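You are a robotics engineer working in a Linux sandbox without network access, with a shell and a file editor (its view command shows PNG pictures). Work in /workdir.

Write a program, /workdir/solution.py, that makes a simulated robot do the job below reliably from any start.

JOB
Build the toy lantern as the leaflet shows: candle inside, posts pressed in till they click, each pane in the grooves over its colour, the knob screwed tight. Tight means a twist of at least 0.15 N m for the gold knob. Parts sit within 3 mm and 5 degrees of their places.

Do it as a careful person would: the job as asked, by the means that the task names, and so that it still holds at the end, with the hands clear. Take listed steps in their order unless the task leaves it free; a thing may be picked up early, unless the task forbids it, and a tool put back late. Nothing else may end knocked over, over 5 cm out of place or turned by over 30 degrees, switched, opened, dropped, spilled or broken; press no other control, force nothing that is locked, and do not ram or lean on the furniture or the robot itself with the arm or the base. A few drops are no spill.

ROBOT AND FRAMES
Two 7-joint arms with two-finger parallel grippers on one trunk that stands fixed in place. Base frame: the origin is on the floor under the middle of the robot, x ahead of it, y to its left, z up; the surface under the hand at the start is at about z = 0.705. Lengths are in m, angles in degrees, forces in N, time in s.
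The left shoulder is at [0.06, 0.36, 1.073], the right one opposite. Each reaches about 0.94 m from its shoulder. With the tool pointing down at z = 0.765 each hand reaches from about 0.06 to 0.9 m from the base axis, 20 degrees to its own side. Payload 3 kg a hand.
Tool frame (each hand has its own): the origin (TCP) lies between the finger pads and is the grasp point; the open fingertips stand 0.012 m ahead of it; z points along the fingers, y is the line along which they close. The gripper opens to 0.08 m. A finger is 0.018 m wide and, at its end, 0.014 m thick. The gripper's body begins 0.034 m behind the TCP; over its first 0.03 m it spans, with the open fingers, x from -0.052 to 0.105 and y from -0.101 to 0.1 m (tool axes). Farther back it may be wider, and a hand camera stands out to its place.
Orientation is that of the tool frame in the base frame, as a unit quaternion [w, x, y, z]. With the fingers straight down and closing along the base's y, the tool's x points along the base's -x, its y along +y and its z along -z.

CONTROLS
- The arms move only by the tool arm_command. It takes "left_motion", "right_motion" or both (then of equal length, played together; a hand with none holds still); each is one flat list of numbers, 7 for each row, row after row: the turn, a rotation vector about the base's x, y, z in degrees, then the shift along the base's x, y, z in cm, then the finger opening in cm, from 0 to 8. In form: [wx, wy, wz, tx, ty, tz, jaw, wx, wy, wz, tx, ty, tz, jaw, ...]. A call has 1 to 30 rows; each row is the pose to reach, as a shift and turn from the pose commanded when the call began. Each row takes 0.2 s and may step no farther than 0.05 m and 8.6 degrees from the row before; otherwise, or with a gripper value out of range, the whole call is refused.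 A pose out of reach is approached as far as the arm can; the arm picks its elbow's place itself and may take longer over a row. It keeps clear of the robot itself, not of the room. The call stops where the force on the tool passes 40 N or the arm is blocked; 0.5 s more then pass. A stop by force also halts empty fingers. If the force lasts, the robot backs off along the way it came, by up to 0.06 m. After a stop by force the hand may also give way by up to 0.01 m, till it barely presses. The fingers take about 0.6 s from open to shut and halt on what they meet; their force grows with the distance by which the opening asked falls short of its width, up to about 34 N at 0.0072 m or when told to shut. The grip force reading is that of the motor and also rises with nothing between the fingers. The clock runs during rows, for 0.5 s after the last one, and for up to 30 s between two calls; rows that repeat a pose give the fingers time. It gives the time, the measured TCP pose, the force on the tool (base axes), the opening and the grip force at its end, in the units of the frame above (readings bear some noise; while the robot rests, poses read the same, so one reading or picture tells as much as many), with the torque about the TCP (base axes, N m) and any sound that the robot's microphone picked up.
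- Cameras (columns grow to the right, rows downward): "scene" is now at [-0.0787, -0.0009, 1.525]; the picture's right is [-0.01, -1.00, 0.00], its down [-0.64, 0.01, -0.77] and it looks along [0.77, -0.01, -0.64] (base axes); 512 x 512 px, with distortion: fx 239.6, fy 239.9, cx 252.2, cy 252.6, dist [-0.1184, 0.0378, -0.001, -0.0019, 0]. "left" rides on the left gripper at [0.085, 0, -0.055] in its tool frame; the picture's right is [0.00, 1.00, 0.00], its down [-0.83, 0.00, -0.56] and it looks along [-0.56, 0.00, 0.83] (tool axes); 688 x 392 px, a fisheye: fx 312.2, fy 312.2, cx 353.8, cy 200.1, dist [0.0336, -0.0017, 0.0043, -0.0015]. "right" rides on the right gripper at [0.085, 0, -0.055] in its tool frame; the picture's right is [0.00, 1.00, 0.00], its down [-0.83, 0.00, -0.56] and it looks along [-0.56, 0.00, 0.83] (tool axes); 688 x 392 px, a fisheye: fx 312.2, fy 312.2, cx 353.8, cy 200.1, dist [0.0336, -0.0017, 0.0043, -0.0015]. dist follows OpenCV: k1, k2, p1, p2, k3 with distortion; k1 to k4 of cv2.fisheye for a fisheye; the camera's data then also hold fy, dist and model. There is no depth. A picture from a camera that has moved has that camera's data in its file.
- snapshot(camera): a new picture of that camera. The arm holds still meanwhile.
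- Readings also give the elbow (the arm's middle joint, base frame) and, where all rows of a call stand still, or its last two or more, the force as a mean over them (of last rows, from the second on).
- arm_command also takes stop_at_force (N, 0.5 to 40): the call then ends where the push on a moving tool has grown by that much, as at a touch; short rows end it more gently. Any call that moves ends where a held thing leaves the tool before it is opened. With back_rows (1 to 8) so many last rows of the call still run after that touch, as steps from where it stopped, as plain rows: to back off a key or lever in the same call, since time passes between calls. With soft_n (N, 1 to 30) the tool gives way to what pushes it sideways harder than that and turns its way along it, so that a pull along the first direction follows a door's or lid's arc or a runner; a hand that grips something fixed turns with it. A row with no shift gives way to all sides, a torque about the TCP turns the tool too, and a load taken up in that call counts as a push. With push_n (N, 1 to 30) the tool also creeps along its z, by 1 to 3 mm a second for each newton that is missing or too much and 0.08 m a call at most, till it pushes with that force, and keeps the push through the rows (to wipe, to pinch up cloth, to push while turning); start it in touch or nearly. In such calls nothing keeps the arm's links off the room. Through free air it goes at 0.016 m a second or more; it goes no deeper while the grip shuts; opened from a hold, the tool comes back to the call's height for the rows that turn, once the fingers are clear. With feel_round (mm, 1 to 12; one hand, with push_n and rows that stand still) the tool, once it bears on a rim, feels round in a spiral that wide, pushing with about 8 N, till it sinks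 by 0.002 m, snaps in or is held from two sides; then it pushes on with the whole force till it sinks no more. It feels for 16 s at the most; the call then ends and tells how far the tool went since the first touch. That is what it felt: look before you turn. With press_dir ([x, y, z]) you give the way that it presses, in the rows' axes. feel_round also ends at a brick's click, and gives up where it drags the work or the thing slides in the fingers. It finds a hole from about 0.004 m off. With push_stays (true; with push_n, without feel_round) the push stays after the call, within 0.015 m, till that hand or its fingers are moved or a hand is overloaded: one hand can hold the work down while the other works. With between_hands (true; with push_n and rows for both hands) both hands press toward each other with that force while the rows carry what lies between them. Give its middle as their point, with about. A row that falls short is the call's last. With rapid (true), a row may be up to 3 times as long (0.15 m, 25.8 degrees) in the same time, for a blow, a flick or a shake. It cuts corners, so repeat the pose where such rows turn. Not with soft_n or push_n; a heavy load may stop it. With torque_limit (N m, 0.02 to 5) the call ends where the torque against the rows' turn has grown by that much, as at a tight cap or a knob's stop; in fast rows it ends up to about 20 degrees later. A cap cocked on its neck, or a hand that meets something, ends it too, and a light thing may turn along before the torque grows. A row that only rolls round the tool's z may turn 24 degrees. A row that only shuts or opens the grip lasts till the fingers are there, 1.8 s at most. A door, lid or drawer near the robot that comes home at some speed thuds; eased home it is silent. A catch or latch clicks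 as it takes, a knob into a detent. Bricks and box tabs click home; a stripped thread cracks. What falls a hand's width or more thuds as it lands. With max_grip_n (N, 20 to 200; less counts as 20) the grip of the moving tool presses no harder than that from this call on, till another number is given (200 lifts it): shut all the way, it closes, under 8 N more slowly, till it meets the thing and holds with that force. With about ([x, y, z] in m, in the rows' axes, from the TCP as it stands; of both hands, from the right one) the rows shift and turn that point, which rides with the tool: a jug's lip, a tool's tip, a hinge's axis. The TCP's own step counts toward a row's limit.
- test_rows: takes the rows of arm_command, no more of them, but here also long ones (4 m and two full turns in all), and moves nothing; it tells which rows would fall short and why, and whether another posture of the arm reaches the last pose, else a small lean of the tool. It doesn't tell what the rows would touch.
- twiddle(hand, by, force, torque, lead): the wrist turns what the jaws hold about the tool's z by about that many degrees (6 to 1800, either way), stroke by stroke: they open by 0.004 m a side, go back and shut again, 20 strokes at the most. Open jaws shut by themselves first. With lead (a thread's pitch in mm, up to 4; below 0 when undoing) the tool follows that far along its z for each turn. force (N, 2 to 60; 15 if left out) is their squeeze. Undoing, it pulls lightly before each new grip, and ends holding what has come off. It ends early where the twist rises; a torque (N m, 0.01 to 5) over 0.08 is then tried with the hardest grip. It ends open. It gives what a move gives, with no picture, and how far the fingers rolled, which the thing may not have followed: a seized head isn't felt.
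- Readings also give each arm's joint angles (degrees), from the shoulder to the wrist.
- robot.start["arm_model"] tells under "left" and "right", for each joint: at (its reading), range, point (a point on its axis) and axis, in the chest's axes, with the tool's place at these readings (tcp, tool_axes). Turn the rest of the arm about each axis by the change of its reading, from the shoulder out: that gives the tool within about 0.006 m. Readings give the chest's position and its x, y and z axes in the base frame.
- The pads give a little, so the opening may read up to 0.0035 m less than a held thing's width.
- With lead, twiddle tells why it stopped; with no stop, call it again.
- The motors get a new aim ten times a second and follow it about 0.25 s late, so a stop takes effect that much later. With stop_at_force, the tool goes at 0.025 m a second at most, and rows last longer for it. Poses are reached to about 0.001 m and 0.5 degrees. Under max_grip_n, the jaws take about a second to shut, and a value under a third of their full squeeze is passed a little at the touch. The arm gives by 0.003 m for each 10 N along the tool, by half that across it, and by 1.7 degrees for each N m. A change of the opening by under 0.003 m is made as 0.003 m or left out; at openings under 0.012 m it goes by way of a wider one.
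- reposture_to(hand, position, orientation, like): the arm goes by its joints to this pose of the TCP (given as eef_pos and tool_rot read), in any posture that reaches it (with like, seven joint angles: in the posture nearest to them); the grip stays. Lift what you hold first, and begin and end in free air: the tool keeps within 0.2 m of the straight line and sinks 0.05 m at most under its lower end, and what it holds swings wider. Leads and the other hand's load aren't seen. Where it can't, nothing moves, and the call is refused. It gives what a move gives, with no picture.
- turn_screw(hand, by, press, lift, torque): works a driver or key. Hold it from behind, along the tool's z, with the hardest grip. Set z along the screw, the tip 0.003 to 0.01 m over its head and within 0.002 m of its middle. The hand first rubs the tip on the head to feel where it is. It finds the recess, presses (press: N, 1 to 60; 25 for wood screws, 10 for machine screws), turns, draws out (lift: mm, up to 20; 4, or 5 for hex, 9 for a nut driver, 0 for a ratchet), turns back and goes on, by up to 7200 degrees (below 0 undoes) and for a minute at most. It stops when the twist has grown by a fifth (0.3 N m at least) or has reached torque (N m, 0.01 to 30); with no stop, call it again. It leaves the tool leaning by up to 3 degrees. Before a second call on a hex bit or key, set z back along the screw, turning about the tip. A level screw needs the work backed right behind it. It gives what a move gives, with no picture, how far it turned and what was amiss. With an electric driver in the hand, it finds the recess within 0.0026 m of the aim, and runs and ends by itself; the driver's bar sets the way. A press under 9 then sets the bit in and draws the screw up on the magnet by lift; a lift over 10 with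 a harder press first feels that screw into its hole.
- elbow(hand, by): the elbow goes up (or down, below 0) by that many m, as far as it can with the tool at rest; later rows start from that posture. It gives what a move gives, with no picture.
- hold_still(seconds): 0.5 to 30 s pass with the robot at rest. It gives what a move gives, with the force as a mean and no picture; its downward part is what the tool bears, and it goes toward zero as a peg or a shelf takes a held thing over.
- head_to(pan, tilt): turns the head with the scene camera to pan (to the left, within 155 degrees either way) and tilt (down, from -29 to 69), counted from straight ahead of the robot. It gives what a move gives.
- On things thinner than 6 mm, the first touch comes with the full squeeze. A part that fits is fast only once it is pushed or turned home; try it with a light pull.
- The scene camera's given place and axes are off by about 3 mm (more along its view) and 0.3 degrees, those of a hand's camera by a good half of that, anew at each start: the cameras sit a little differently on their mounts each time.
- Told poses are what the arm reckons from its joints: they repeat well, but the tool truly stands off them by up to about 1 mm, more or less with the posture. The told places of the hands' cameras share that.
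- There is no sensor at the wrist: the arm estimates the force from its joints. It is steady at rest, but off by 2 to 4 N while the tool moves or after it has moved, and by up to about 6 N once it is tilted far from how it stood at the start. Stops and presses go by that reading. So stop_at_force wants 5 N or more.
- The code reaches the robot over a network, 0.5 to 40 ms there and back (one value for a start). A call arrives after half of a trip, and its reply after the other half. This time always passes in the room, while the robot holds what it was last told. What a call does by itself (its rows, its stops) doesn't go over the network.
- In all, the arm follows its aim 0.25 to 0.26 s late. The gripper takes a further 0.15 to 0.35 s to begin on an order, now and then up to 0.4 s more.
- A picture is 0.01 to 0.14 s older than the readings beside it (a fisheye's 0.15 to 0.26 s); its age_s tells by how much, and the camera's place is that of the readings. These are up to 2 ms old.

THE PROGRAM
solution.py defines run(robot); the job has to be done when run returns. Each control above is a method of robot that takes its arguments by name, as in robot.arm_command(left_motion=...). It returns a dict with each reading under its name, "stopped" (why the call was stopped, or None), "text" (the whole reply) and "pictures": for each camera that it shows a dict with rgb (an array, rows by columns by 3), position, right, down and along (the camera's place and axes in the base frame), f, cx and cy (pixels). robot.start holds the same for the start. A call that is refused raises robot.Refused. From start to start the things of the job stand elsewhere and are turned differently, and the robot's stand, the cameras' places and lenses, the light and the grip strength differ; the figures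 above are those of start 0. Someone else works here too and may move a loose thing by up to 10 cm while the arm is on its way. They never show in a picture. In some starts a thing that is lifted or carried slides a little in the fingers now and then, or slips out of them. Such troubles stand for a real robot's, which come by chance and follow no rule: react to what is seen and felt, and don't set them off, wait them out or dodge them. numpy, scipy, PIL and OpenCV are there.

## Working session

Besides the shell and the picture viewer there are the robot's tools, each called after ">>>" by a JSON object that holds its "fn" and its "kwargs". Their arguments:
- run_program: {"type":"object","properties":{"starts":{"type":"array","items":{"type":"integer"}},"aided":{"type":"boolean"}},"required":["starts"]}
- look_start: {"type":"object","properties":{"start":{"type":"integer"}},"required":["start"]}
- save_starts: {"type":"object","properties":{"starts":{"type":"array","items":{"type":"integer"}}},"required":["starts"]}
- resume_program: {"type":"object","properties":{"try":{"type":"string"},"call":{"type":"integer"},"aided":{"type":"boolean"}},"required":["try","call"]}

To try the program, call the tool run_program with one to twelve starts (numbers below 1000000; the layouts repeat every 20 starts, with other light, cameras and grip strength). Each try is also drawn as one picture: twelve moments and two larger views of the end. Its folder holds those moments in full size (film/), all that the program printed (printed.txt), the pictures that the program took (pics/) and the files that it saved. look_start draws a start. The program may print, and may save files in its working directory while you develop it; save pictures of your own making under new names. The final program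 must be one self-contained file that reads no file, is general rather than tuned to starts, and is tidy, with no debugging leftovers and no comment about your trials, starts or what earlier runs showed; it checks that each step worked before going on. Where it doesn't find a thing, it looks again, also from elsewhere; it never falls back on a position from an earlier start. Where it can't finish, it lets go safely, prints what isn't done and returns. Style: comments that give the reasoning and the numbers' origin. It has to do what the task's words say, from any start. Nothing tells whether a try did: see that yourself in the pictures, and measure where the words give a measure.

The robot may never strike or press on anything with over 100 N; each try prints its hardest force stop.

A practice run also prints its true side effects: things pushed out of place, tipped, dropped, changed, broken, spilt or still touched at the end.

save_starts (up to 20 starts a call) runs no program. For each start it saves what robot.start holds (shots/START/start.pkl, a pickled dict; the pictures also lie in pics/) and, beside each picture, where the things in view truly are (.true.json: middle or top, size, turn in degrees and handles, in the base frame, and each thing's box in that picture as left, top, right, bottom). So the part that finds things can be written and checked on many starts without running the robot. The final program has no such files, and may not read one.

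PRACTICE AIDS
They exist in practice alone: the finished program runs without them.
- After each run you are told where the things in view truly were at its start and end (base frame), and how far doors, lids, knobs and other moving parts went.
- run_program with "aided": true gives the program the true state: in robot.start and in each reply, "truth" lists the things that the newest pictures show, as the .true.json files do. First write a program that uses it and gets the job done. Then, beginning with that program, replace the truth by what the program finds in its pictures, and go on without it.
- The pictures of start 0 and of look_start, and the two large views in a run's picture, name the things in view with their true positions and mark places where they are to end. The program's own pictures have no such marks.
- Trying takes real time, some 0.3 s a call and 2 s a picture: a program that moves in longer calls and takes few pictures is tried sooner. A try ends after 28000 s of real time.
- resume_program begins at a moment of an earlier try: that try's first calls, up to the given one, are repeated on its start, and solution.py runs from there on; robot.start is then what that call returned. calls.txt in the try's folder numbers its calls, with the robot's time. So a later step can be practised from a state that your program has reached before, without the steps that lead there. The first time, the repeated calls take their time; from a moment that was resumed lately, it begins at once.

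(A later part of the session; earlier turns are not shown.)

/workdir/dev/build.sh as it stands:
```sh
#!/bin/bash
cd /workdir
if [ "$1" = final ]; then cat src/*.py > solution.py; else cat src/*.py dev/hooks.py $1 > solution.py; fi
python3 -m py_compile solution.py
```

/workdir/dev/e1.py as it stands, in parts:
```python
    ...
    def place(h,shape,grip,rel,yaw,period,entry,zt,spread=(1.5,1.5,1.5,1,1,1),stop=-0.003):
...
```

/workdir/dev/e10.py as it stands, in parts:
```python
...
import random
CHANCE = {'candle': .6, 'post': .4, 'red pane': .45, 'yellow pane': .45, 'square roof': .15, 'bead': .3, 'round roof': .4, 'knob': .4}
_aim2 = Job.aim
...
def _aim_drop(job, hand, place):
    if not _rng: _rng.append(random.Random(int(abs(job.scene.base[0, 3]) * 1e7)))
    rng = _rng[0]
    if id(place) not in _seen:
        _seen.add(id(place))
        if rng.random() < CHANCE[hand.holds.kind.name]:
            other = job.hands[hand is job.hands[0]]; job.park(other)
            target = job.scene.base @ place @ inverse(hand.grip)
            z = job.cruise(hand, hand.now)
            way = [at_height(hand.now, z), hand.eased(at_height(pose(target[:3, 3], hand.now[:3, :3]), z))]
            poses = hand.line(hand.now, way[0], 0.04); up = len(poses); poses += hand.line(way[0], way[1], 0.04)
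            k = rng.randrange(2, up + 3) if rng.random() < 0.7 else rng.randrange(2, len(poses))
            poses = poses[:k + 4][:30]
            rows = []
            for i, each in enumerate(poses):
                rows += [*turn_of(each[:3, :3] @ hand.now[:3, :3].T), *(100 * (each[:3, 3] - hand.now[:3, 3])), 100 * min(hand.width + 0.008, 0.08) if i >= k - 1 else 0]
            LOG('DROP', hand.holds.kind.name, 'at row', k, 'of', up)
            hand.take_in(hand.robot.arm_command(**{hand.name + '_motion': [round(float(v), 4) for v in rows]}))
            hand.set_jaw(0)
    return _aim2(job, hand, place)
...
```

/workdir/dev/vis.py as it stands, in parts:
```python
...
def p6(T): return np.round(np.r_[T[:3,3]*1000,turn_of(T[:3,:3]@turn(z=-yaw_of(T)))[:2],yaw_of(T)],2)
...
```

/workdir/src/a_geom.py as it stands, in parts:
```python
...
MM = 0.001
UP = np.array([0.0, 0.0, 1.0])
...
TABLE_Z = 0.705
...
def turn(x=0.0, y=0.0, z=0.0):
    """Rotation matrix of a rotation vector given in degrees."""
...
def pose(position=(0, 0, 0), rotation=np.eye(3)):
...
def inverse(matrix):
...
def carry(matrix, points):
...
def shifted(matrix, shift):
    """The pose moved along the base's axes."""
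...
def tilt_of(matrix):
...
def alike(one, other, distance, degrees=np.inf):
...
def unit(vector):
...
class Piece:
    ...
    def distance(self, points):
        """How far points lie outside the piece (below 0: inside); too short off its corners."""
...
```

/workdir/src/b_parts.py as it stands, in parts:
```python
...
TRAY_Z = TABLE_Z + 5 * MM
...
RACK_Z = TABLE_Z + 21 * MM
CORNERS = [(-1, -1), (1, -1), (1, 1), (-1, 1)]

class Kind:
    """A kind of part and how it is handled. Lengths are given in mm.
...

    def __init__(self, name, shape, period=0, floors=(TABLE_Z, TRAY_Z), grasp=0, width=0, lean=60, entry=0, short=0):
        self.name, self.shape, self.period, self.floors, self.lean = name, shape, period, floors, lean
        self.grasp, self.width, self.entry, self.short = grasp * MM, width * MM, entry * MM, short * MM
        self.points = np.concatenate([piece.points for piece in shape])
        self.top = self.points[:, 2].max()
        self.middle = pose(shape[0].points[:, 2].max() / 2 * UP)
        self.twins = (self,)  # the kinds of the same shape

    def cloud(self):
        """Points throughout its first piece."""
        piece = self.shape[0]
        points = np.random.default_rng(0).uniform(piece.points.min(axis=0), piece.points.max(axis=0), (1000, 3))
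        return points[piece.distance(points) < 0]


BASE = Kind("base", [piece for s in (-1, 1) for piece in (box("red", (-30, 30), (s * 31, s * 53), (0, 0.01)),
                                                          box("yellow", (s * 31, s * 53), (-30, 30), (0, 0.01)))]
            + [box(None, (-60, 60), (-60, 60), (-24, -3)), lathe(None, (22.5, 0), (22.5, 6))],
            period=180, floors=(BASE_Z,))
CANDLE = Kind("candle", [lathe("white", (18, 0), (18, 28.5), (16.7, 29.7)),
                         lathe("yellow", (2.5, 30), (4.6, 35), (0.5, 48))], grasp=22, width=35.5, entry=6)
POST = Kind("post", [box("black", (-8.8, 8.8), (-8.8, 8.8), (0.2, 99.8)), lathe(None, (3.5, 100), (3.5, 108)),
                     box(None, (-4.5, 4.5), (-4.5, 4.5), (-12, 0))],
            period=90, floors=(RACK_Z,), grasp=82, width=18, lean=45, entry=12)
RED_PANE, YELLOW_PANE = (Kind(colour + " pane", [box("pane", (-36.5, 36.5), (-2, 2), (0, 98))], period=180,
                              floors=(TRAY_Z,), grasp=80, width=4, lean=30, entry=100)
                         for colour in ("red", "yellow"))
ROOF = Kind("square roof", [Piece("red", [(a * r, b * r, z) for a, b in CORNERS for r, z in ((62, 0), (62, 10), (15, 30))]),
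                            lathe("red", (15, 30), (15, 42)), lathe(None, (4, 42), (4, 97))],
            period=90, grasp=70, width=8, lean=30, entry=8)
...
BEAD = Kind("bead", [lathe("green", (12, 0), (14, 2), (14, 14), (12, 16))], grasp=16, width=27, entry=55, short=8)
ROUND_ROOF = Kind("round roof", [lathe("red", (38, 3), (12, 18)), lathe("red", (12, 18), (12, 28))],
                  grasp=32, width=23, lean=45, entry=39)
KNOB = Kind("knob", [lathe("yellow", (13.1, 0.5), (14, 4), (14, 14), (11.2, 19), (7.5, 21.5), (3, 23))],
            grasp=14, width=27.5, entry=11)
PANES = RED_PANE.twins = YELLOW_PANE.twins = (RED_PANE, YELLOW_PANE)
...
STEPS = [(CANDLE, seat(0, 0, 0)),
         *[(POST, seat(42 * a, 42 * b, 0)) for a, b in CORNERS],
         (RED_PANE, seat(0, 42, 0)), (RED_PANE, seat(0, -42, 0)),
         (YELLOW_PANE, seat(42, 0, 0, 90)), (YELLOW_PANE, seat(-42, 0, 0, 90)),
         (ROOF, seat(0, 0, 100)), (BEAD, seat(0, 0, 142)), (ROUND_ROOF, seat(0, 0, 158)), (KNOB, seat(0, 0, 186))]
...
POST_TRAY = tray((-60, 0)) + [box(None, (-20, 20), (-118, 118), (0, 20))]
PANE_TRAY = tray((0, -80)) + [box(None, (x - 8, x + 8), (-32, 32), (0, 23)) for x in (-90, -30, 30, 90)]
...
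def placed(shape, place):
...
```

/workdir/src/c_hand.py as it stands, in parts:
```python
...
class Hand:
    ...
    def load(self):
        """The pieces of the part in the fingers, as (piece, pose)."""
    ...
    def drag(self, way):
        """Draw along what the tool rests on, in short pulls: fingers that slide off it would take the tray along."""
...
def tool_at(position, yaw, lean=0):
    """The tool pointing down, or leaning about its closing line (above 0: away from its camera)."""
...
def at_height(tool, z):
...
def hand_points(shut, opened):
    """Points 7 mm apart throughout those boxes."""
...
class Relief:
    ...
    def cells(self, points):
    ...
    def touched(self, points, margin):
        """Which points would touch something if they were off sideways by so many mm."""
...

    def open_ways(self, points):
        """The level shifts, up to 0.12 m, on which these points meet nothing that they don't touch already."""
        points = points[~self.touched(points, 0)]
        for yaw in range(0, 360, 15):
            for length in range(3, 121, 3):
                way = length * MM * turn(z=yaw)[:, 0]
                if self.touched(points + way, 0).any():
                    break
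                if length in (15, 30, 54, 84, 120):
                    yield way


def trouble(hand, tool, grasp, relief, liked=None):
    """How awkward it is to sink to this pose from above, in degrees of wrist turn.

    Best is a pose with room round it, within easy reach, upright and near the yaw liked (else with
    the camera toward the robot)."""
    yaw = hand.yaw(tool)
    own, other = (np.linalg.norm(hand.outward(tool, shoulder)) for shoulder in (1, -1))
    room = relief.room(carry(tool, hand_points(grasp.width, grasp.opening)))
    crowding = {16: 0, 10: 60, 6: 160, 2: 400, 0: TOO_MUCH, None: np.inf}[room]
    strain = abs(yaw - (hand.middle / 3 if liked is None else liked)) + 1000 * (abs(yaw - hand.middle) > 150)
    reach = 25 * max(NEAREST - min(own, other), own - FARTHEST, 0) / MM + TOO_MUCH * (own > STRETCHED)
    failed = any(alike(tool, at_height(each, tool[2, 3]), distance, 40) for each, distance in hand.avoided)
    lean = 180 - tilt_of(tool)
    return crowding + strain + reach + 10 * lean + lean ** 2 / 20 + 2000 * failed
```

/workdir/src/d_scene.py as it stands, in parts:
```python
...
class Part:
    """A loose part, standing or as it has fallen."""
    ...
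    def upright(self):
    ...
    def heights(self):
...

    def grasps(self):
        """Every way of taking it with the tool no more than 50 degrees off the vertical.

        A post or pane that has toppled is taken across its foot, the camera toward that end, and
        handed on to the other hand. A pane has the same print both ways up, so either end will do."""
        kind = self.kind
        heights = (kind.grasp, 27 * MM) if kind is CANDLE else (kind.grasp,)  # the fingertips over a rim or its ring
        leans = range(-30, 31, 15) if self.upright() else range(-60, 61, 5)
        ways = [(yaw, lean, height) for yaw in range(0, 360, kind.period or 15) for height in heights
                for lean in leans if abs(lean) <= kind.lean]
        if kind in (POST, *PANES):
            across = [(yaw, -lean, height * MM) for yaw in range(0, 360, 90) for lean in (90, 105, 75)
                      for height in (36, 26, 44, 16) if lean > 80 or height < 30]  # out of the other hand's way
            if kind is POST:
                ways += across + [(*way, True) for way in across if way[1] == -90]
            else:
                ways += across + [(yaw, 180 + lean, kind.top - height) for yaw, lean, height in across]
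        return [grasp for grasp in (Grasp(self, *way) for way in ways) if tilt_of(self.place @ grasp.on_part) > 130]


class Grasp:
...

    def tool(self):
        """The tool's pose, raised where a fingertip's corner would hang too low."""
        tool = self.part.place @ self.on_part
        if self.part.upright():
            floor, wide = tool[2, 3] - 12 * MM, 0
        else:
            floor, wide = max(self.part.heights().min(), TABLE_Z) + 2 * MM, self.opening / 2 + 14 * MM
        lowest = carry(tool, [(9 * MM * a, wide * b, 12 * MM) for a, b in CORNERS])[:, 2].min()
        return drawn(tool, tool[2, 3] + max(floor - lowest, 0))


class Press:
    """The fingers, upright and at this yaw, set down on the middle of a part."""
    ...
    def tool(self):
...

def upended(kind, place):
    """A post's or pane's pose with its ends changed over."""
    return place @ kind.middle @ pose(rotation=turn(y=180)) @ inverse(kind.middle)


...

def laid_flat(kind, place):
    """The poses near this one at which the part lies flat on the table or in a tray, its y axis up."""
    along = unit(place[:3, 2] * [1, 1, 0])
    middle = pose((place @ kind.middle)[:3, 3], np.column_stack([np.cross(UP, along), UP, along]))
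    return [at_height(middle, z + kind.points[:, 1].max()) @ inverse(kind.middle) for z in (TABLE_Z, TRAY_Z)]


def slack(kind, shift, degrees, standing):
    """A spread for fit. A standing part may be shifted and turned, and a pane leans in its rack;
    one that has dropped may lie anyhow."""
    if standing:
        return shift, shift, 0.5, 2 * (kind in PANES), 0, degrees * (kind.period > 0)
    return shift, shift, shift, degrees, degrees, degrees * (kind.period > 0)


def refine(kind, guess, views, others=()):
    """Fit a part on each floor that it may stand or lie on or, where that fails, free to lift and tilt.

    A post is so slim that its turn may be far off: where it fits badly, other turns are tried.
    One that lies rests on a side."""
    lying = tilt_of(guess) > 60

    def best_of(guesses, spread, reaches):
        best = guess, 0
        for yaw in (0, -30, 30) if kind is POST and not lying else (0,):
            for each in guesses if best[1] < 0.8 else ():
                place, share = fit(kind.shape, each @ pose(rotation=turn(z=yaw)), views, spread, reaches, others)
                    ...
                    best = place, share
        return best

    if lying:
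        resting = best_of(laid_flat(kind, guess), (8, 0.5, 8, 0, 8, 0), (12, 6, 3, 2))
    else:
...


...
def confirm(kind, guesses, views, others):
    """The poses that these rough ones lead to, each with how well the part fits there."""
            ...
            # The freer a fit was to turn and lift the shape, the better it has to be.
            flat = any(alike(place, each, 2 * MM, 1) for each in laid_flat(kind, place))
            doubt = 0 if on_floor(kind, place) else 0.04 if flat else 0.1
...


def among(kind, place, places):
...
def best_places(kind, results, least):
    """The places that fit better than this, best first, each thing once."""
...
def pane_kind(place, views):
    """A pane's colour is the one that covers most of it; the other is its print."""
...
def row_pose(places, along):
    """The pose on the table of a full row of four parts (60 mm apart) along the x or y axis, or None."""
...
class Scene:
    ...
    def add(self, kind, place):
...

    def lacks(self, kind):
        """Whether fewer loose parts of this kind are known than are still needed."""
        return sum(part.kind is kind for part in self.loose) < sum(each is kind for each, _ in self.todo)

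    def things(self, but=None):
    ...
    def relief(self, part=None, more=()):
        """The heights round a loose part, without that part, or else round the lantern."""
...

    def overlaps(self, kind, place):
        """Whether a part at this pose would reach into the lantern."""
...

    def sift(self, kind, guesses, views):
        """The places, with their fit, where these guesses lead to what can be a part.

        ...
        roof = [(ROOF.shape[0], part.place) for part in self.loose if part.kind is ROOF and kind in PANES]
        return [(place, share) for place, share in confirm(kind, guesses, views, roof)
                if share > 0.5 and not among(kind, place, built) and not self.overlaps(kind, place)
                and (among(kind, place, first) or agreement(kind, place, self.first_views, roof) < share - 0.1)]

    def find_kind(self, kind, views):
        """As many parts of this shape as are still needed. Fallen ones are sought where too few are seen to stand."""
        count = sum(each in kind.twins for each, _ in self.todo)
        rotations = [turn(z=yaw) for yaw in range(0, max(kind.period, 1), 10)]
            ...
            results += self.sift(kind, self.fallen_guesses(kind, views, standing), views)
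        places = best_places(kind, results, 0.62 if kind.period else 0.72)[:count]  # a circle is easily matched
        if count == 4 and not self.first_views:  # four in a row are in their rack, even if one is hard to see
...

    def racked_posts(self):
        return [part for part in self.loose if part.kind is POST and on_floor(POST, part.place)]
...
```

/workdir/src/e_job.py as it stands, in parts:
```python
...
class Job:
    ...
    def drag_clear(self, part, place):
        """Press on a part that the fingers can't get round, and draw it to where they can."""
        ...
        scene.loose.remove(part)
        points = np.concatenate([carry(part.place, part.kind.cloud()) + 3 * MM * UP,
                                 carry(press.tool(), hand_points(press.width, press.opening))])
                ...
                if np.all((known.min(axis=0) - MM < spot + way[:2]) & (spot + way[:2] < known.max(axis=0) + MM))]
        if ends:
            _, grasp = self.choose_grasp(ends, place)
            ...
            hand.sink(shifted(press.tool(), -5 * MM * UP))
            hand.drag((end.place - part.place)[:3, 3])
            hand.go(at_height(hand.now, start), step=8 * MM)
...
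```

```bash
cd /workdir && python3 - <<'EOF'
s=open('src/c_hand.py').read()
old=s[s.index("    def open_ways(self, points):"):s.index("def trouble(")]
new='''    def under(self, points):
        """The greatest height under these points."""
        columns, rows = self.cells(points).clip(0, 299).T
        return self.heights[rows, columns].max()

    def open_ways(self, part, hand):
        """The level shifts, up to 0.12 m, on which the points of a part and of the hand on it meet nothing new.

        Of the part only the leading edge counts: one that lies aslant rides up on what passes under that edge."""
        sides = ConvexHull(part[:, :2]).equations
        points = np.concatenate([part + 3 * MM * UP, hand])
        points = points[~self.touched(points, 0)]
        for yaw in range(0, 360, 15):
            ahead = turn(z=yaw)[:, 0]
            leading = ((points + 8 * MM * ahead)[:, :2] @ sides[:, :2].T + sides[:, 2]).max(axis=1) > 0
            exposed = points[leading | (points[:, 2] > part[:, 2].max())]
            for length in range(3, 121, 3):
                if self.touched(exposed + length * MM * ahead, 0).any():
                    break
                if length in (15, 30, 42, 60, 84, 120):
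                    yield length * MM * ahead


'''
s=s.replace(old,new)
open('src/c_hand.py','w').write(s)

s=open('src/d_scene.py').read()
old=s[s.index("    def tool(self):\n        line = carry("):s.index("def upended")]
new='''    def tool(self):
        points, middle = self.part.cloud(), self.part.place @ self.kind.middle
        under = np.linalg.norm(points[:, :2] - middle[:2, 3], axis=1) < 14 * MM  # the fingertips cover so much
        top = self.part.heights().max() if self.part.upright() else points[under, 2].max()
        return tool_at([*middle[:2, 3], top + 12 * MM], self.yaw)


'''
s=s.replace(old,new)
s=s.replace('''    def grasps(self):''','''    def cloud(self):
        """Points throughout its first piece."""
        return carry(self.place, self.kind.cloud)

    def drawn_by(self, way, relief):
        """The part as it may be after it was drawn this way. A pane that lay aslant levels out on what is under it."""
        end = Part(self.kind, shifted(self.place, way))
        if self.kind in PANES and tilt_of(self.place) > 60:
            end.place = laid_flat(self.kind, end.place, relief.under(end.cloud()))
        return end

    def grasps(self):''')
old=s[s.index("def laid_flat("):s.index("def slack(")]
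new='''def laid_flat(kind, place, floor):
    """The pose near this one at which the part lies flat on a floor of this height, its y axis up."""
    along = unit(place[:3, 2] * [1, 1, 0])
    middle = pose((place @ kind.middle)[:3, 3], np.column_stack([np.cross(UP, along), UP, along]))
    return at_height(middle, floor + kind.points[:, 1].max()) @ inverse(kind.middle)


'''
s=s.replace(old,new)
s=s.replace("resting = best_of(laid_flat(kind, guess), (8, 0.5, 8, 0, 8, 0), (12, 6, 3, 2))","resting = best_of([laid_flat(kind, guess, z) for z in FLOORS], (8, 0.5, 8, 0, 8, 0), (12, 6, 3, 2))")
s=s.replace("flat = any(alike(place, each, 2 * MM, 1) for each in laid_flat(kind, place))","flat = any(alike(place, laid_flat(kind, place, z), 2 * MM, 1) for z in FLOORS)")
old=s[s.index("    def overlaps("):s.index("    def sift(")]
s=s.replace(old,'')
s=s.replace('''    def drawn_by(''','''    def overlaps(self, things):
        """Whether more of it lies within these pieces, given as (piece, pose), than a rough fit accounts for."""
        gaps = [piece.distance(carry(inverse(place), self.cloud())) for piece, place in things]
        return np.mean(np.min(gaps, axis=0) < 0) > 0.08

    def drawn_by(''')
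s=s.replace('''        return [(place, share) for place, share in confirm(kind, guesses, views, roof)
                if share > 0.5 and not among(kind, place, built) and not self.overlaps(kind, place)
''','''        solid = placed(self.lantern, self.base) + roof
        return [(place, share) for place, share in confirm(kind, guesses, views, roof)
                if share > 0.5 and not among(kind, place, built) and not Part(kind, place).overlaps(solid)
''')
open('src/d_scene.py','w').write(s)

s=open('src/b_parts.py').read()
old=s[s.index("\n    def cloud(self):"):s.index("\n\nBASE = Kind(")]
s=s.replace(old,'''        corners = shape[0].points
        points = np.random.default_rng(0).uniform(corners.min(axis=0), corners.max(axis=0), (1000, 3))
        self.cloud = points[shape[0].distance(points) < 0]  # throughout its first piece
''')
s=s.replace("CORNERS = [(-1","FLOORS = (TABLE_Z, TRAY_Z)\nCORNERS = [(-1").replace("floors=(TABLE_Z, TRAY_Z), grasp=0","floors=FLOORS, grasp=0")
open('src/b_parts.py','w').write(s)

s=open('src/e_job.py').read()
old=s[s.index("        points = np.concatenate([carry(part.place, part.kind.cloud())"):s.index("        if ends:")]
new='''        ways = relief.open_ways(part.cloud(), carry(press.tool(), hand_points(press.width, press.opening)))
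        # Between the trays' corners there is surely table; beyond them may be its edge, or the toys.
        spot = press.tool()[:2, 3]
        known = np.array([spot, *(corner[:2] for piece, at in sum(scene.trays.values(), []) for corner in carry(at, piece.points))])
        ends = [part.drawn_by(way, relief) for way in ways
                if np.all((known.min(axis=0) - MM < spot + way[:2]) & (spot + way[:2] < known.max(axis=0) + MM))]
'''
s=s.replace(old,new)
s=s.replace("hand.drag((end.place - part.place)[:3, 3])","hand.drag(((end.place - part.place) @ part.kind.middle)[:3, 3] * [1, 1, 0])")
open('src/e_job.py','w').write(s)
EOF
sed -n '/def drag_clear/,/def choose_seat/p' src/e_job.py; sed -n '/^class Kind/,/^BASE = /p' src/b_parts.py
cat > dev/t53.py <<'EOF'
# offline drag plan for 535
exec(open('/workdir/dev/vis.py').read())
import base64,types
KN={k.name:k for k in (CANDLE, POST, RED_PANE, YELLOW_PANE, ROOF, BEAD, ROUND_ROOF, KNOB)}
d=pickle.loads(base64.b64decode([l.split() for l in open('/workdir/runs/046_start535/states.txt')][-1][2]))
st=pickle.load(open(glob.glob('/workdir/shots/*/start.pkl')[0],'rb'))
job=Job(types.SimpleNamespace(start=st)); s=job.scene; s.base=d['base']
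for i in d['built']: s.add(*STEPS[i])
s.loose=[Part(KN[n],p) for n,p in d['loose']]; s.trays={k: placed((PANE_TRAY, POST_TRAY)[k], v) for k, v in d['trays'].items()}
part=Part(YELLOW_PANE,pose([.458,-.353,.725],turn(x=22)@turn(z=90)@turn(x=90))@inverse(YELLOW_PANE.middle)); s.loose.append(part)
print(part.place.round(2)); place=s.todo[0][1]
rel=s.relief(part)
print([(h.name,y,round(trouble(h,Press(part,y).tool(),Press(part,y),rel))) for h in job.hands[1:] for y in range(0,360,30) if trouble(h,Press(part,y).tool(),Press(part,y),rel)<1e9])
job.sight=lambda *a:True
for h in job.hands: h.sink=lambda *a,**k:print('sink',p6(a[0])); h.go=lambda *a,**k:0; h.drag=lambda w:print('drag',w*1000)
job.drag_clear(part,place)
EOF
python3 dev/t53.py
```

```text
    def drag_clear(self, part, place):
        """Press on a part that the fingers can't get round, and draw it to where they can."""
        scene = self.scene
        relief = scene.relief(part)
        presses = [Press(part, yaw) for yaw in range(0, 360, 30)]
        cost, hand, press = min(((trouble(hand, press.tool(), press, relief) + hand.intruding(press.tool()), hand, press)
                                 for hand in self.hands for press in presses), key=lambda each: each[0])
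        if cost >= TOO_MUCH or not self.sight(hand, press):
            return
        scene.loose.remove(part)
        ways = relief.open_ways(part.cloud(), carry(press.tool(), hand_points(press.width, press.opening)))
        # Between the trays' corners there is surely table; beyond them may be its edge, or the toys.
        spot = press.tool()[:2, 3]
        known = np.array([spot, *(corner[:2] for piece, at in sum(scene.trays.values(), []) for corner in carry(at, piece.points))])
        ends = [part.drawn_by(way, relief) for way in ways
                if np.all((known.min(axis=0) - MM < spot + way[:2]) & (spot + way[:2] < known.max(axis=0) + MM))]
        if ends:
            _, grasp = self.choose_grasp(ends, place)
            end, start = grasp.part if grasp else ends[len(ends) // 2], hand.now[2, 3]
            hand.sink(shifted(press.tool(), -5 * MM * UP))
            hand.drag(((end.place - part.place) @ part.kind.middle)[:3, 3] * [1, 1, 0])
            hand.go(at_height(hand.now, start), step=8 * MM)

    def choose_seat(self, hand, grasp, grip, place, relief):
class Kind:
    """A kind of part and how it is handled. Lengths are given in mm.

    period: the turn about z after which it looks the same (0: round); floors: heights that it may
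    stand at; grasp: the TCP's height over its origin; width: between the shut fingers; lean: how far
    the tool can lean against it without touching it elsewhere; entry: its height over its seat at
    which it meets its hole, groove or rod; short: how far over its seat it is let go."""

    def __init__(self, name, shape, period=0, floors=FLOORS, grasp=0, width=0, lean=60, entry=0, short=0):
        self.name, self.shape, self.period, self.floors, self.lean = name, shape, period, floors, lean
        self.grasp, self.width, self.entry, self.short = grasp * MM, width * MM, entry * MM, short * MM
        self.points = np.concatenate([piece.points for piece in shape])
        self.top = self.points[:, 2].max()
        self.middle = pose(shape[0].points[:, 2].max() / 2 * UP)
        self.twins = (self,)  # the kinds of the same shape
        corners = shape[0].points
        points = np.random.default_rng(0).uniform(corners.min(axis=0), corners.max(axis=0), (1000, 3))
        self.cloud = points[shape[0].distance(points) < 0]  # throughout its first piece


BASE = Kind("base", [piece for s in (-1, 1) for piece in (box("red", (-30, 30), (s * 31, s * 53), (0, 0.01)),
[[ 0.   -0.    1.    0.41]
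 [ 0.93 -0.37 -0.   -0.35]
 [ 0.37  0.93  0.    0.72]
 [ 0.    0.    0.    1.  ]]
[('right', 30, 5), ('right', 60, 95), ('right', 90, 5065), ('right', 120, 95), ('right', 210, 185), ('right', 240, 1215), ('right', 270, 1115), ('right', 300, 85)]
sink [ 458.   -353.    737.5   155.88   90.   -150.  ]
drag [42.  0.  0.]
```

```bash
cd /workdir && python3 - <<'EOF'
s=open('src/c_hand.py').read()
old=s[s.index("    def under(self, points):"):s.index("    def open_ways(")]
new='''    def bearing(self, points):
        """The height of the highest things under these points if those would bear their middle, else None."""
        cells = self.cells(points).clip(0, 299)
        heights = self.heights[cells[:, 1], cells[:, 0]]
        support = cv2.convexHull(cells[heights > heights.max() - 2 * MM])
        return heights.max() if cv2.pointPolygonTest(support, cells.mean(axis=0), True) > 2 else None

'''
s=s.replace(old,new)
open('src/c_hand.py','w').write(s)
s=open('src/d_scene.py').read()
old=s[s.index("    def drawn_by("):s.index("    def grasps(")]
new='''    def drawn_by(self, way, relief):
        """The part after it was drawn this way. A pane that lay aslant levels out where its middle is borne."""
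        end = Part(self.kind, shifted(self.place, way))
        if self.kind in PANES and tilt_of(self.place) > 60 and (floor := relief.bearing(end.cloud())):
            end.place = laid_flat(self.kind, end.place, max(floor, self.heights().min()))
        return end

'''
s=s.replace(old,new)
open('src/d_scene.py','w').write(s)
EOF
python3 dev/t53.py | tail -2; cat /tmp/r1a.txt | tail -n +7; python3 dev/resume.py 046_start535 377 >/dev/null
```

```text
sink [ 458.   -353.    737.5   155.88   90.   -150.  ]
drag [-0. 30.  0.]
```

>>> {"fn": "resume_program", "kwargs": {"try": "046_start535", "call": 377, "aided": true}}

```text
start 535: the program ran to its end; ended at 1236 s after 419 calls; force stops 0; side effects: none; picture: runs/051_start535/film.png
truly, at the start (base frame, m): lantern base middle [0.505, -0.109, 0.72], turned -35.0 degrees; toy candle middle [0.349, -0.131, 0.729], turned -10.0 degrees; red picture pane middle [0.582, -0.31, 0.759], turned -90.0 degrees; yellow picture pane middle [0.522, -0.31, 0.759], turned -90.0 degrees; yellow picture pane middle [0.402, -0.31, 0.759], turned -90.0 degrees; red picture pane middle [0.462, -0.31, 0.759], turned -90.0 degrees; square lantern roof middle [0.434, -0.452, 0.758], turned -90.0 degrees; green lantern bead middle [0.373, 0.369, 0.713], turned 128.0 degrees; round lantern roof middle [0.57, -0.445, 0.724], turned -90.0 degrees; lantern post middle [0.542, 0.257, 0.774], turned -86.0 degrees; lantern post middle [0.546, 0.197, 0.774], turned -86.0 degrees; lantern post middle [0.551, 0.137, 0.774], turned -86.0 degrees; lantern post middle [0.555, 0.077, 0.774], turned -86.0 degrees; gold knob middle [0.408, 0.185, 0.721], turned -20.0 degrees; lantern leaflet middle [0.799, 0.088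, 0.838], turned -100.0 degrees; tray of lantern posts middle [0.489, 0.163, 0.715], turned -86.0 degrees
truly, at the end (base frame, m): lantern base middle [0.505, -0.113, 0.72], turned -33.0 degrees; yellow picture pane middle [0.47, -0.091, 0.778], turned 57.0 degrees; red picture pane middle [0.483, -0.149, 0.778], turned 147.0 degrees; square lantern roof middle [0.505, -0.113, 0.878], turned -33.0 degrees; round lantern roof middle [0.506, -0.113, 0.901], turned -85.0 degrees; lantern post middle [0.447, -0.126, 0.777], turned -33.0 degrees; lantern post middle [0.518, -0.171, 0.777], turned -33.0 degrees; lantern post middle [0.493, -0.055, 0.777], turned -123.0 degrees; gold knob middle [0.505, -0.113, 0.926], turned 46.0 degrees; tray of lantern panes middle [0.49, -0.39, 0.716], turned -90.0 degrees; blue cylinder block middle [0.708, -0.393, 0.724], turned -73.0 degrees; green hexagon block middle [0.708, -0.499, 0.724], turned -39.0 degrees; yellow triangle block middle [0.735, -0.443, 0.724], turned -56.0 degrees; tray of lantern posts middle [0.488, 0.163, 0.715], turned -86.0 degrees; blue stacking ring middle [0.685, -0.27, 0.714], turned -90.0 degrees; red cube block middle [0.73, -0.34, 0.721], turned -90.0 degrees
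truly, parts that move: shape sorter lid turns from 0 (shut) to 115 (open) degrees: -0 at the start, -0 to -0 on the way, -0 at the end; middle birch drawer slides from 0 (shut) to 304 (open) mm: 0 at the start, 0 to 0 on the way, 0 at the end; left birch drawer slides from 0 (shut) to 304 (open) mm: 0 at the start, 0 to 0 on the way, 0 at the end; top grey drawer slides from 0 (shut) to 296 (open) mm: 0 at the start, 0 to 0 on the way, 0 at the end
Looking for the yellow pane again.
There is no room to grip the yellow pane: it is drawn clear.
Looking for the yellow pane again.
Looking for the yellow pane again.
Looking for the yellow pane again.
There is no room to grip the yellow pane: it is drawn clear.
Looking for the yellow pane again.
The lantern is built and its knob is tight.
```

```bash
cd /workdir && grep -v -E "find_lantern|^> survey|^> find_parts| 10[12][0-9]\.[0-9] " runs/051_start535/log.txt | sed 's/square roof.*//; s/ G .*//' | cut -c1-170 | head -110 | grep -v -E "fit |refine"
```

```text
    c0 t557 r [539.3 -134.2 869.2 0.1 0.0 4.7] F -1.7 2.4 2.3 Tz 0.12 w 21.9  ['taken'] 
> build
> build_in yellow pane 
> fetch yellow pane 
< find_parts True yellow pane[409.6 -353.4 724.8 -0.8 -176.3 -90.3]FALLEN 
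> drag_clear yellow pane 
> sight right yellow pane
    c27 t610 r [458.9 -352.7 882.3 -0.1 0.1 65.0] F 0.0 1.2 1.8 Tz 0.01 w 2.7   
    c30 t612 r [457.9 -353.0 882.4 0.1 0.1 30.0] F 0.0 0.2 2.2 Tz -0.05 w 2.7   
    c31 t615 r [458.8 -353.0 817.4 0.1 0.1 30.1] F 0.6 3.1 0.0 Tz 0.12 w 2.7   
    c32 t618 r [458.8 -353.9 769.8 0.1 -0.3 30.1] F 0.2 2.3 2.7 Tz 0.04 w 2.7   
< sight True 
    c34 t622 r [458.4 -352.0 744.3 0.1 0.1 30.1] F 0.6 3.1 3.8 Tz 0.08 w 2.7 row 15 (right hand): TOUCH  
    c35 t623 r [458.5 -352.0 744.2 0.2 0.1 30.1] F -0.9 2.0 9.0 Tz 0.11 w 3.0   
    c36 t624 r [460.3 -345.5 744.1 0.1 0.1 30.0] F 0.1 -0.9 6.2 Tz -0.04 w 2.7   
    c37 t626 r [461.6 -337.3 744.2 0.1 0.1 30.1] F -1.7 1.3 5.6 Tz -0.06 w 2.7   
    c38 t627 r [461.8 -337.4 768.4 -0.1 0.2 30.1] F -0.6 0.7 2.0 Tz -0.08 w 2.7   
< find_parts False 
< find_parts False red pane[450.2 -393.3 709.8 -5.9 0.0 -0.2] 
< find_parts True yellow pane[412.9 -348.7 725.5 24.9 -0.2 90.0]FALLEN 
> drag_clear yellow pane 
> sight right yellow pane
    c120 t775 r [461.8 -348.2 881.6 -0.3 0.2 65.5] F -0.7 1.4 3.1 Tz 0.02 w 3.6   
    c123 t777 r [461.7 -347.4 881.8 0.3 -0.2 29.9] F -0.2 0.0 1.3 Tz 0.01 w 3.6   
    c124 t780 r [460.8 -347.6 819.1 0.2 -0.2 30.2] F 0.9 0.7 0.9 Tz 0.06 w 3.6   
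    c125 t783 r [461.8 -348.0 770.1 -0.1 0.1 29.7] F -0.1 0.6 1.4 Tz 0.08 w 3.6   
< sight True 
    c127 t788 r [461.8 -347.5 744.2 -0.1 0.1 30.3] F 1.5 1.6 2.4 Tz 0.18 w 3.6 row 15 (right hand): TOUCH  
    c128 t789 r [461.9 -347.5 744.2 -0.0 0.1 30.3] F 0.3 1.3 7.9 Tz 0.17 w 3.6   
    c129 t790 r [462.1 -338.2 744.2 -0.1 0.1 30.2] F -0.6 -0.9 9.1 Tz 0.04 w 3.3   
    c130 t792 r [462.5 -327.8 744.5 -0.1 0.1 30.3] F 0.5 -0.7 7.8 Tz -0.05 w 3.3   
    c131 t793 r [461.9 -317.8 744.4 -0.1 0.1 30.3] F -0.6 -0.9 7.4 Tz -0.01 w 3.3   
    c132 t794 r [461.5 -317.2 768.1 -0.1 0.1 30.3] F 0.4 0.7 2.5 Tz -0.05 w 3.6   
< find_parts True yellow pane[414.8 -329.0 712.6 -0.0 0.0 92.3]FALLEN 
> sight right yellow pane
    c162 t853 r [430.9 -329.3 881.6 -0.2 0.2 36.8] F 1.2 2.5 1.0 Tz 0.17 w 79.5   
    c165 t855 r [429.0 -320.8 881.0 0.5 0.0 0.3] F -0.5 1.0 2.6 Tz 0.0 w 79.5   
    c166 t858 r [429.1 -320.1 811.8 -0.2 -0.0 0.6] F 0.9 -0.1 2.1 Tz 0.04 w 79.5   
    c167 t861 r [429.4 -321.0 757.3 0.3 0.0 0.6] F -1.0 1.5 4.2 Tz 0.01 w 79.5   
< sight True 
> sight right yellow pane
    c170 t864 r [429.6 -317.5 882.3 -0.8 0.3 35.0] F -1.6 -0.3 1.5 Tz 0.13 w 79.5   
    c173 t866 r [429.4 -320.5 882.2 0.3 0.1 0.3] F 1.9 1.7 3.3 Tz -0.12 w 79.5   
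    c174 t869 r [428.7 -320.6 812.4 0.2 0.1 0.5] F 0.8 1.0 2.9 Tz 0.1 w 79.5   
    c175 t873 r [429.6 -321.0 757.9 -0.3 0.2 0.3] F 1.2 0.9 2.9 Tz -0.09 w 79.5   
< sight True 
> grip right yellow pane
    c177 t874 r [429.7 -320.3 752.8 -0.3 0.7 -0.1] F 1.0 0.2 3.1 Tz -0.08 w 79.5   
    c178 t875 r [428.5 -319.9 735.7 -0.3 0.7 -0.1] F 0.1 1.1 3.1 Tz 0.04 w 79.5   
    c179 t877 r [428.6 -320.0 735.8 -0.3 0.7 -0.1] F 0.2 1.1 3.1 Tz 0.03 w 72.0   
< grip True 
> lift right 
    c180 t878 r [428.8 -320.3 759.4 -0.3 0.8 -0.1] F 1.1 2.0 1.9 Tz 0.0 w 72.0   T[-32, -1, 5] tilt 90
> hand_on right 
    c182 t883 r [485.1 -171.7 968.6 31.6 -25.9 51.1] F -2.0 -0.4 2.1 Tz -0.08 w 72.0   T[-33, 0, 5] tilt 48
    c183 t886 r [549.5 -0.5 967.3 -66.9 -62.8 156.4] F 1.8 1.1 1.7 Tz 0.23 w 72.0   T[-33, 0, 4] tilt 1
    c185 t888 l [460.0 420.6 1112.1 0.2 14.9 0.4] F -1.6 -0.8 -1.2 Tz -0.25 w 21.9   
    c187 t891 l [547.7 5.1 1111.8 0.0 0.6 -9.8] F -0.8 -0.5 0.1 Tz -0.2 w 21.9   
    c190 t893 l [547.8 5.3 1082.7 0.1 0.6 20.0] F -1.4 -1.2 -1.5 Tz 0.13 w 21.9   
> grip left yellow pane
    c192 t894 l [549.0 2.5 1077.7 1.0 1.0 20.9] F -0.1 0.0 -1.0 Tz 0.04 w 21.9   
    c193 t897 l [548.7 2.2 1031.5 1.0 0.5 20.4] F -1.1 -1.0 0.1 Tz 0.09 w 21.9   
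    c194 t898 l [548.7 2.3 1031.6 1.0 0.5 20.5] F -1.0 -0.6 0.0 Tz 0.14 w 3.9   
< grip True 
    c195 t899 r [549.6 -0.4 967.2 -65.6 -64.6 159.1] F 3.3 1.4 1.8 Tz 0.36 w 80.1   
    c196 t900 r [577.2 -75.3 967.3 -65.6 -64.6 159.1] F 4.1 2.6 1.2 Tz 0.4 w 80.1   
> aim left 
    c198 t904 r [516.8 -254.6 994.7 28.6 -21.5 53.0] F 0.8 1.8 1.4 Tz 0.27 w 80.1   
    c201 t909 l [470.3 -87.9 952.5 0.1 -0.4 55.0] F -1.0 -0.6 -1.6 Tz -0.04 w 3.9   T[0, 0, 31] tilt 1
    c204 t911 l [471.0 -87.1 941.4 0.1 0.2 55.5] F 0.6 -2.4 -0.1 Tz 0.14 w 3.9   T[0, 0, 31] tilt 0
> enter left 
    c206 t913 l [470.9 -88.8 911.4 0.4 -0.2 55.2] F -0.7 -0.9 -1.2 Tz -0.14 w 3.9   T[0, 0, 31] tilt 1
    c207 t914 l [470.2 -87.6 911.0 0.4 -0.2 55.2] F 0.0 -1.4 -0.7 Tz -0.11 w 3.9   T[0, 0, 31] tilt 1
    c208 t916 l [470.3 -87.5 894.4 -0.1 -0.1 55.2] F -0.1 -0.5 -1.4 Tz 0.05 w 3.9   T[0, 1, 31] tilt 0
< enter True 
> press_home left 
    c209 t921 l [471.3 -87.8 809.1 -0.1 -0.1 55.2] F -1.7 -1.4 0.2 Tz 0.11 w 3.9 row 18 (left hand): TOUCH  T[-1, 1, 31] tilt 0
< press_home True 
> let_go left
    c210 t922 l [471.3 -87.8 809.1 -0.1 -0.1 55.2] F -1.4 -1.9 -0.1 Tz 0.11 w 8.1   
    c211 t923 l [471.3 -87.7 809.1 -0.1 -0.1 55.2] F -1.3 -1.8 -0.1 Tz 0.11 w 21.9   
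    c212 t926 l [471.0 -87.9 848.9 -0.1 -0.1 55.2] F 0.1 -0.2 -0.2 Tz -0.07 w 21.9   
> trace left yellow pane 
> inspect left yellow pane 
    c214 t930 l [470.7 -87.6 867.9 0.1 -0.1 -71.9] F -0.7 -0.6 -0.8 Tz -0.04 w 21.9   
    c215 t933 l [470.5 -87.4 868.0 0.0 0.0 -174.6] F -1.4 -2.4 -0.9 Tz -0.03 w 21.9   
< inspect -0.3 
```

```bash
cd /workdir && for d in runs/0{28,29,35,36,38,39,44,46}_*; do s=$(grep "slipped" $d/printed.txt | sed 's/The //; s/ slipped.*//' | tr '\n' ','); e=$(tail -1 $d/printed.txt | cut -c1-12); [ -n "$s" ] && echo "$(basename $d) $s $e"; done; ls -d runs/0{28,29,35,36,38,39,44,46}_* | wc -l; cat /tmp/r1a.txt | tail -n +7
```

```text
044_start524 knob,knob, Not finished
046_start535 yellow pane, Not finished
046_start536 round roof, The lantern 
82
031_start252 v72-79 built 4 66s POOR post [747. 189. 736.] err 18 tilt 110/90
035_start407 v81-89 built 12 17s MISSED gold knob [0.457, 0.411, 1.022] tilt 15 | MISSED gold knob [0.458, 0.093, 1.022] tilt 15 | MISSED gold knob [0.658, 0.094, 1.023] tilt 15 | MISSED gold knob [0.658, 0.393, 1.023] tilt 15 | MISSED gold knob [0.458, 0.393, 1.022] tilt 15
035_start407 v89-97 built 12 17s MISSED gold knob [0.457, 0.095, 1.022] tilt 15 | MISSED gold knob [0.658, 0.093, 1.023] tilt 15 | MISSED gold knob [0.658, 0.393, 1.023] tilt 15 | MISSED gold knob [0.457, 0.394, 1.022] tilt 15
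035_start407 v97-105 built 12 20s MISSED gold knob [0.458, 0.393, 1.022] tilt 15 | MISSED gold knob [0.418, -0.067, 1.023] tilt 15 | MISSED gold knob [0.617, -0.066, 1.022] tilt 15 | MISSED gold knob [0.618, 0.233, 1.022] tilt 15 | MISSED gold knob [0.418, 0.234, 1.022] tilt 15
fallen found, false, missed [56  0 21]
```

```bash
cd /workdir && python3 - <<'EOF'
s=open('src/d_scene.py').read()
old=s[s.index("        places = best_places(kind, results, 0.62 if kind.period"):s.index("    def racked_posts")]
new='''        places = best_places(kind, results, 0.62 if kind.period else 0.72)  # a circle is easily matched
        if count == 4 and not self.first_views:  # four in a row are in their rack, even if one is hard to see
            along, tray_shape = (1, POST_TRAY) if kind is POST else (0, PANE_TRAY)
            rows = [four for four in itertools.combinations(standing, 4) if row_pose(four, along) is not None]
            if rows:
                places, self.trays[along] = rows[0], placed(tray_shape, row_pose(rows[0], along))
        parts = [Part(pane_kind(place, views) if kind in PANES else kind, place) for place in places]
        return [part for twin in kind.twins for part in [each for each in parts if each.kind is twin][:self.needs(twin)]]

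'''
s=s.replace(old,new)
s=s.replace('''    def lacks(self, kind):
        """Whether fewer loose parts of this kind are known than are still needed."""
        return sum(part.kind is kind for part in self.loose) < sum(each is kind for each, _ in self.todo)
''','''    def needs(self, kind):
        return sum(each is kind for each, _ in self.todo)

    def lacks(self, kind):
        """Whether fewer loose parts of this kind are known than are still needed."""
        return sum(part.kind is kind for part in self.loose) < self.needs(kind)
''')
s=s.replace("count = sum(each in kind.twins for each, _ in self.todo)","count = sum(map(self.needs, kind.twins))")
open('src/d_scene.py','w').write(s)
s=open('dev/e10.py').read()
s=s.replace("CHANCE = {'candle': .6, 'post': .4, 'red pane': .45, 'yellow pane': .45, 'square roof': .15, 'bead': .3, 'round roof': .4, 'knob': .4}","CHANCE = {'candle': .3, 'post': .25, 'red pane': .5, 'yellow pane': .5, 'square roof': .3, 'bead': .3, 'round roof': .3, 'knob': .4}")
s=s.replace("k = rng.randrange(2, up + 3) if rng.random() < 0.7 else","k = rng.randrange(1, up + 2) if rng.random() < 0.9 else")
open('dev/e10.py','w').write(s)
EOF
cp -r src /tmp/src_new1; (SRC=/tmp/src_new1 python3 dev/t51.py 044 046 039 036 > /tmp/r2b.txt 2>&1; FALLEN=1 SRC=/tmp/src_new1 python3 dev/t51.py 027 028 029 031 035 > /tmp/r2a.txt 2>&1) > /dev/null 2>&1 &
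(for i in 1 2 3; do sleep 200; top -b -n1 | head -14; done > /tmp/top.txt 2>&1 &) ; dev/build.sh dev/e10.py; grep -n "slipped\|DROP" runs/031_start243/log.txt | head -3; grep -h -B3 -A0 "held thing left" runs/0{20,22,28,44,46}*/log.txt | grep "^    c" | sed 's/ G .*//' | cut -c1-150
```

```text
48:DROP candle at row 3 of 4
127:DROP post at row 5 of 4
206:DROP post at row 3 of 4
    c165 t243 r [522.6 -310.8 827.1 0.2 -0.1 89.8] F -1.6 1.0 -0.9 Tz -0.03 w 22.0   
    c166 t245 r [522.4 -311.0 797.4 -0.3 0.0 89.8] F -0.6 -0.1 -0.2 Tz 0.04 w 22.0   
    c167 t246 r [522.0 -311.0 797.4 -0.3 0.2 89.8] F -1.4 0.1 0.2 Tz 0.01 w 4.0   
    c168 t247 r [523.5 -311.4 821.2 -0.3 0.0 89.9] F -2.0 -0.3 0.8 Tz -0.27 w 0.0 row 4 (right hand): the held thing left the tool  
    c38 t68 l [426.2 420.4 756.0 -0.3 -0.2 -30.3] F 0.7 -2.4 -0.5 Tz -0.12 w 35.2   T[-1, 0, -1] tilt 0
    c39 t69 l [437.8 349.9 887.6 0.3 -0.6 -28.4] F -0.7 -1.1 0.1 Tz -0.03 w 4.2 row 6 (left hand): the held thing left the tool ['heard: thud'] 
    c103 t171 l [699.8 200.5 830.9 0.2 0.2 -94.3] F -0.3 -0.5 0.0 Tz -0.06 w 17.9   T[-1, -1, 33] tilt 0
    c104 t172 l [699.7 201.2 930.8 0.2 -0.0 -94.3] F -1.5 -2.0 -0.9 Tz 0.06 w 0.0 row 4 (left hand): the held thing left the tool  
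    c247 t344 r [402.7 -310.1 813.2 0.4 1.7 89.7] F 0.8 1.2 0.4 Tz 0.08 w 3.9   T[0, 0, 30] tilt 2
    c249 t345 r [402.4 -310.4 947.4 0.4 1.7 89.7] F 0.4 1.5 1.9 Tz -0.06 w 0.0 row 4 (right hand): the held thing left the tool  
    c352 t507 r [503.4 -316.7 741.4 0.3 0.1 30.1] F 0.3 0.7 2.0 Tz -0.1 w 22.5   
    c353 t508 r [503.4 -316.5 765.7 0.3 0.1 30.1] F -0.7 -1.4 0.1 Tz -0.45 w 0.0 row 4 (right hand): the held thing left the tool  
```

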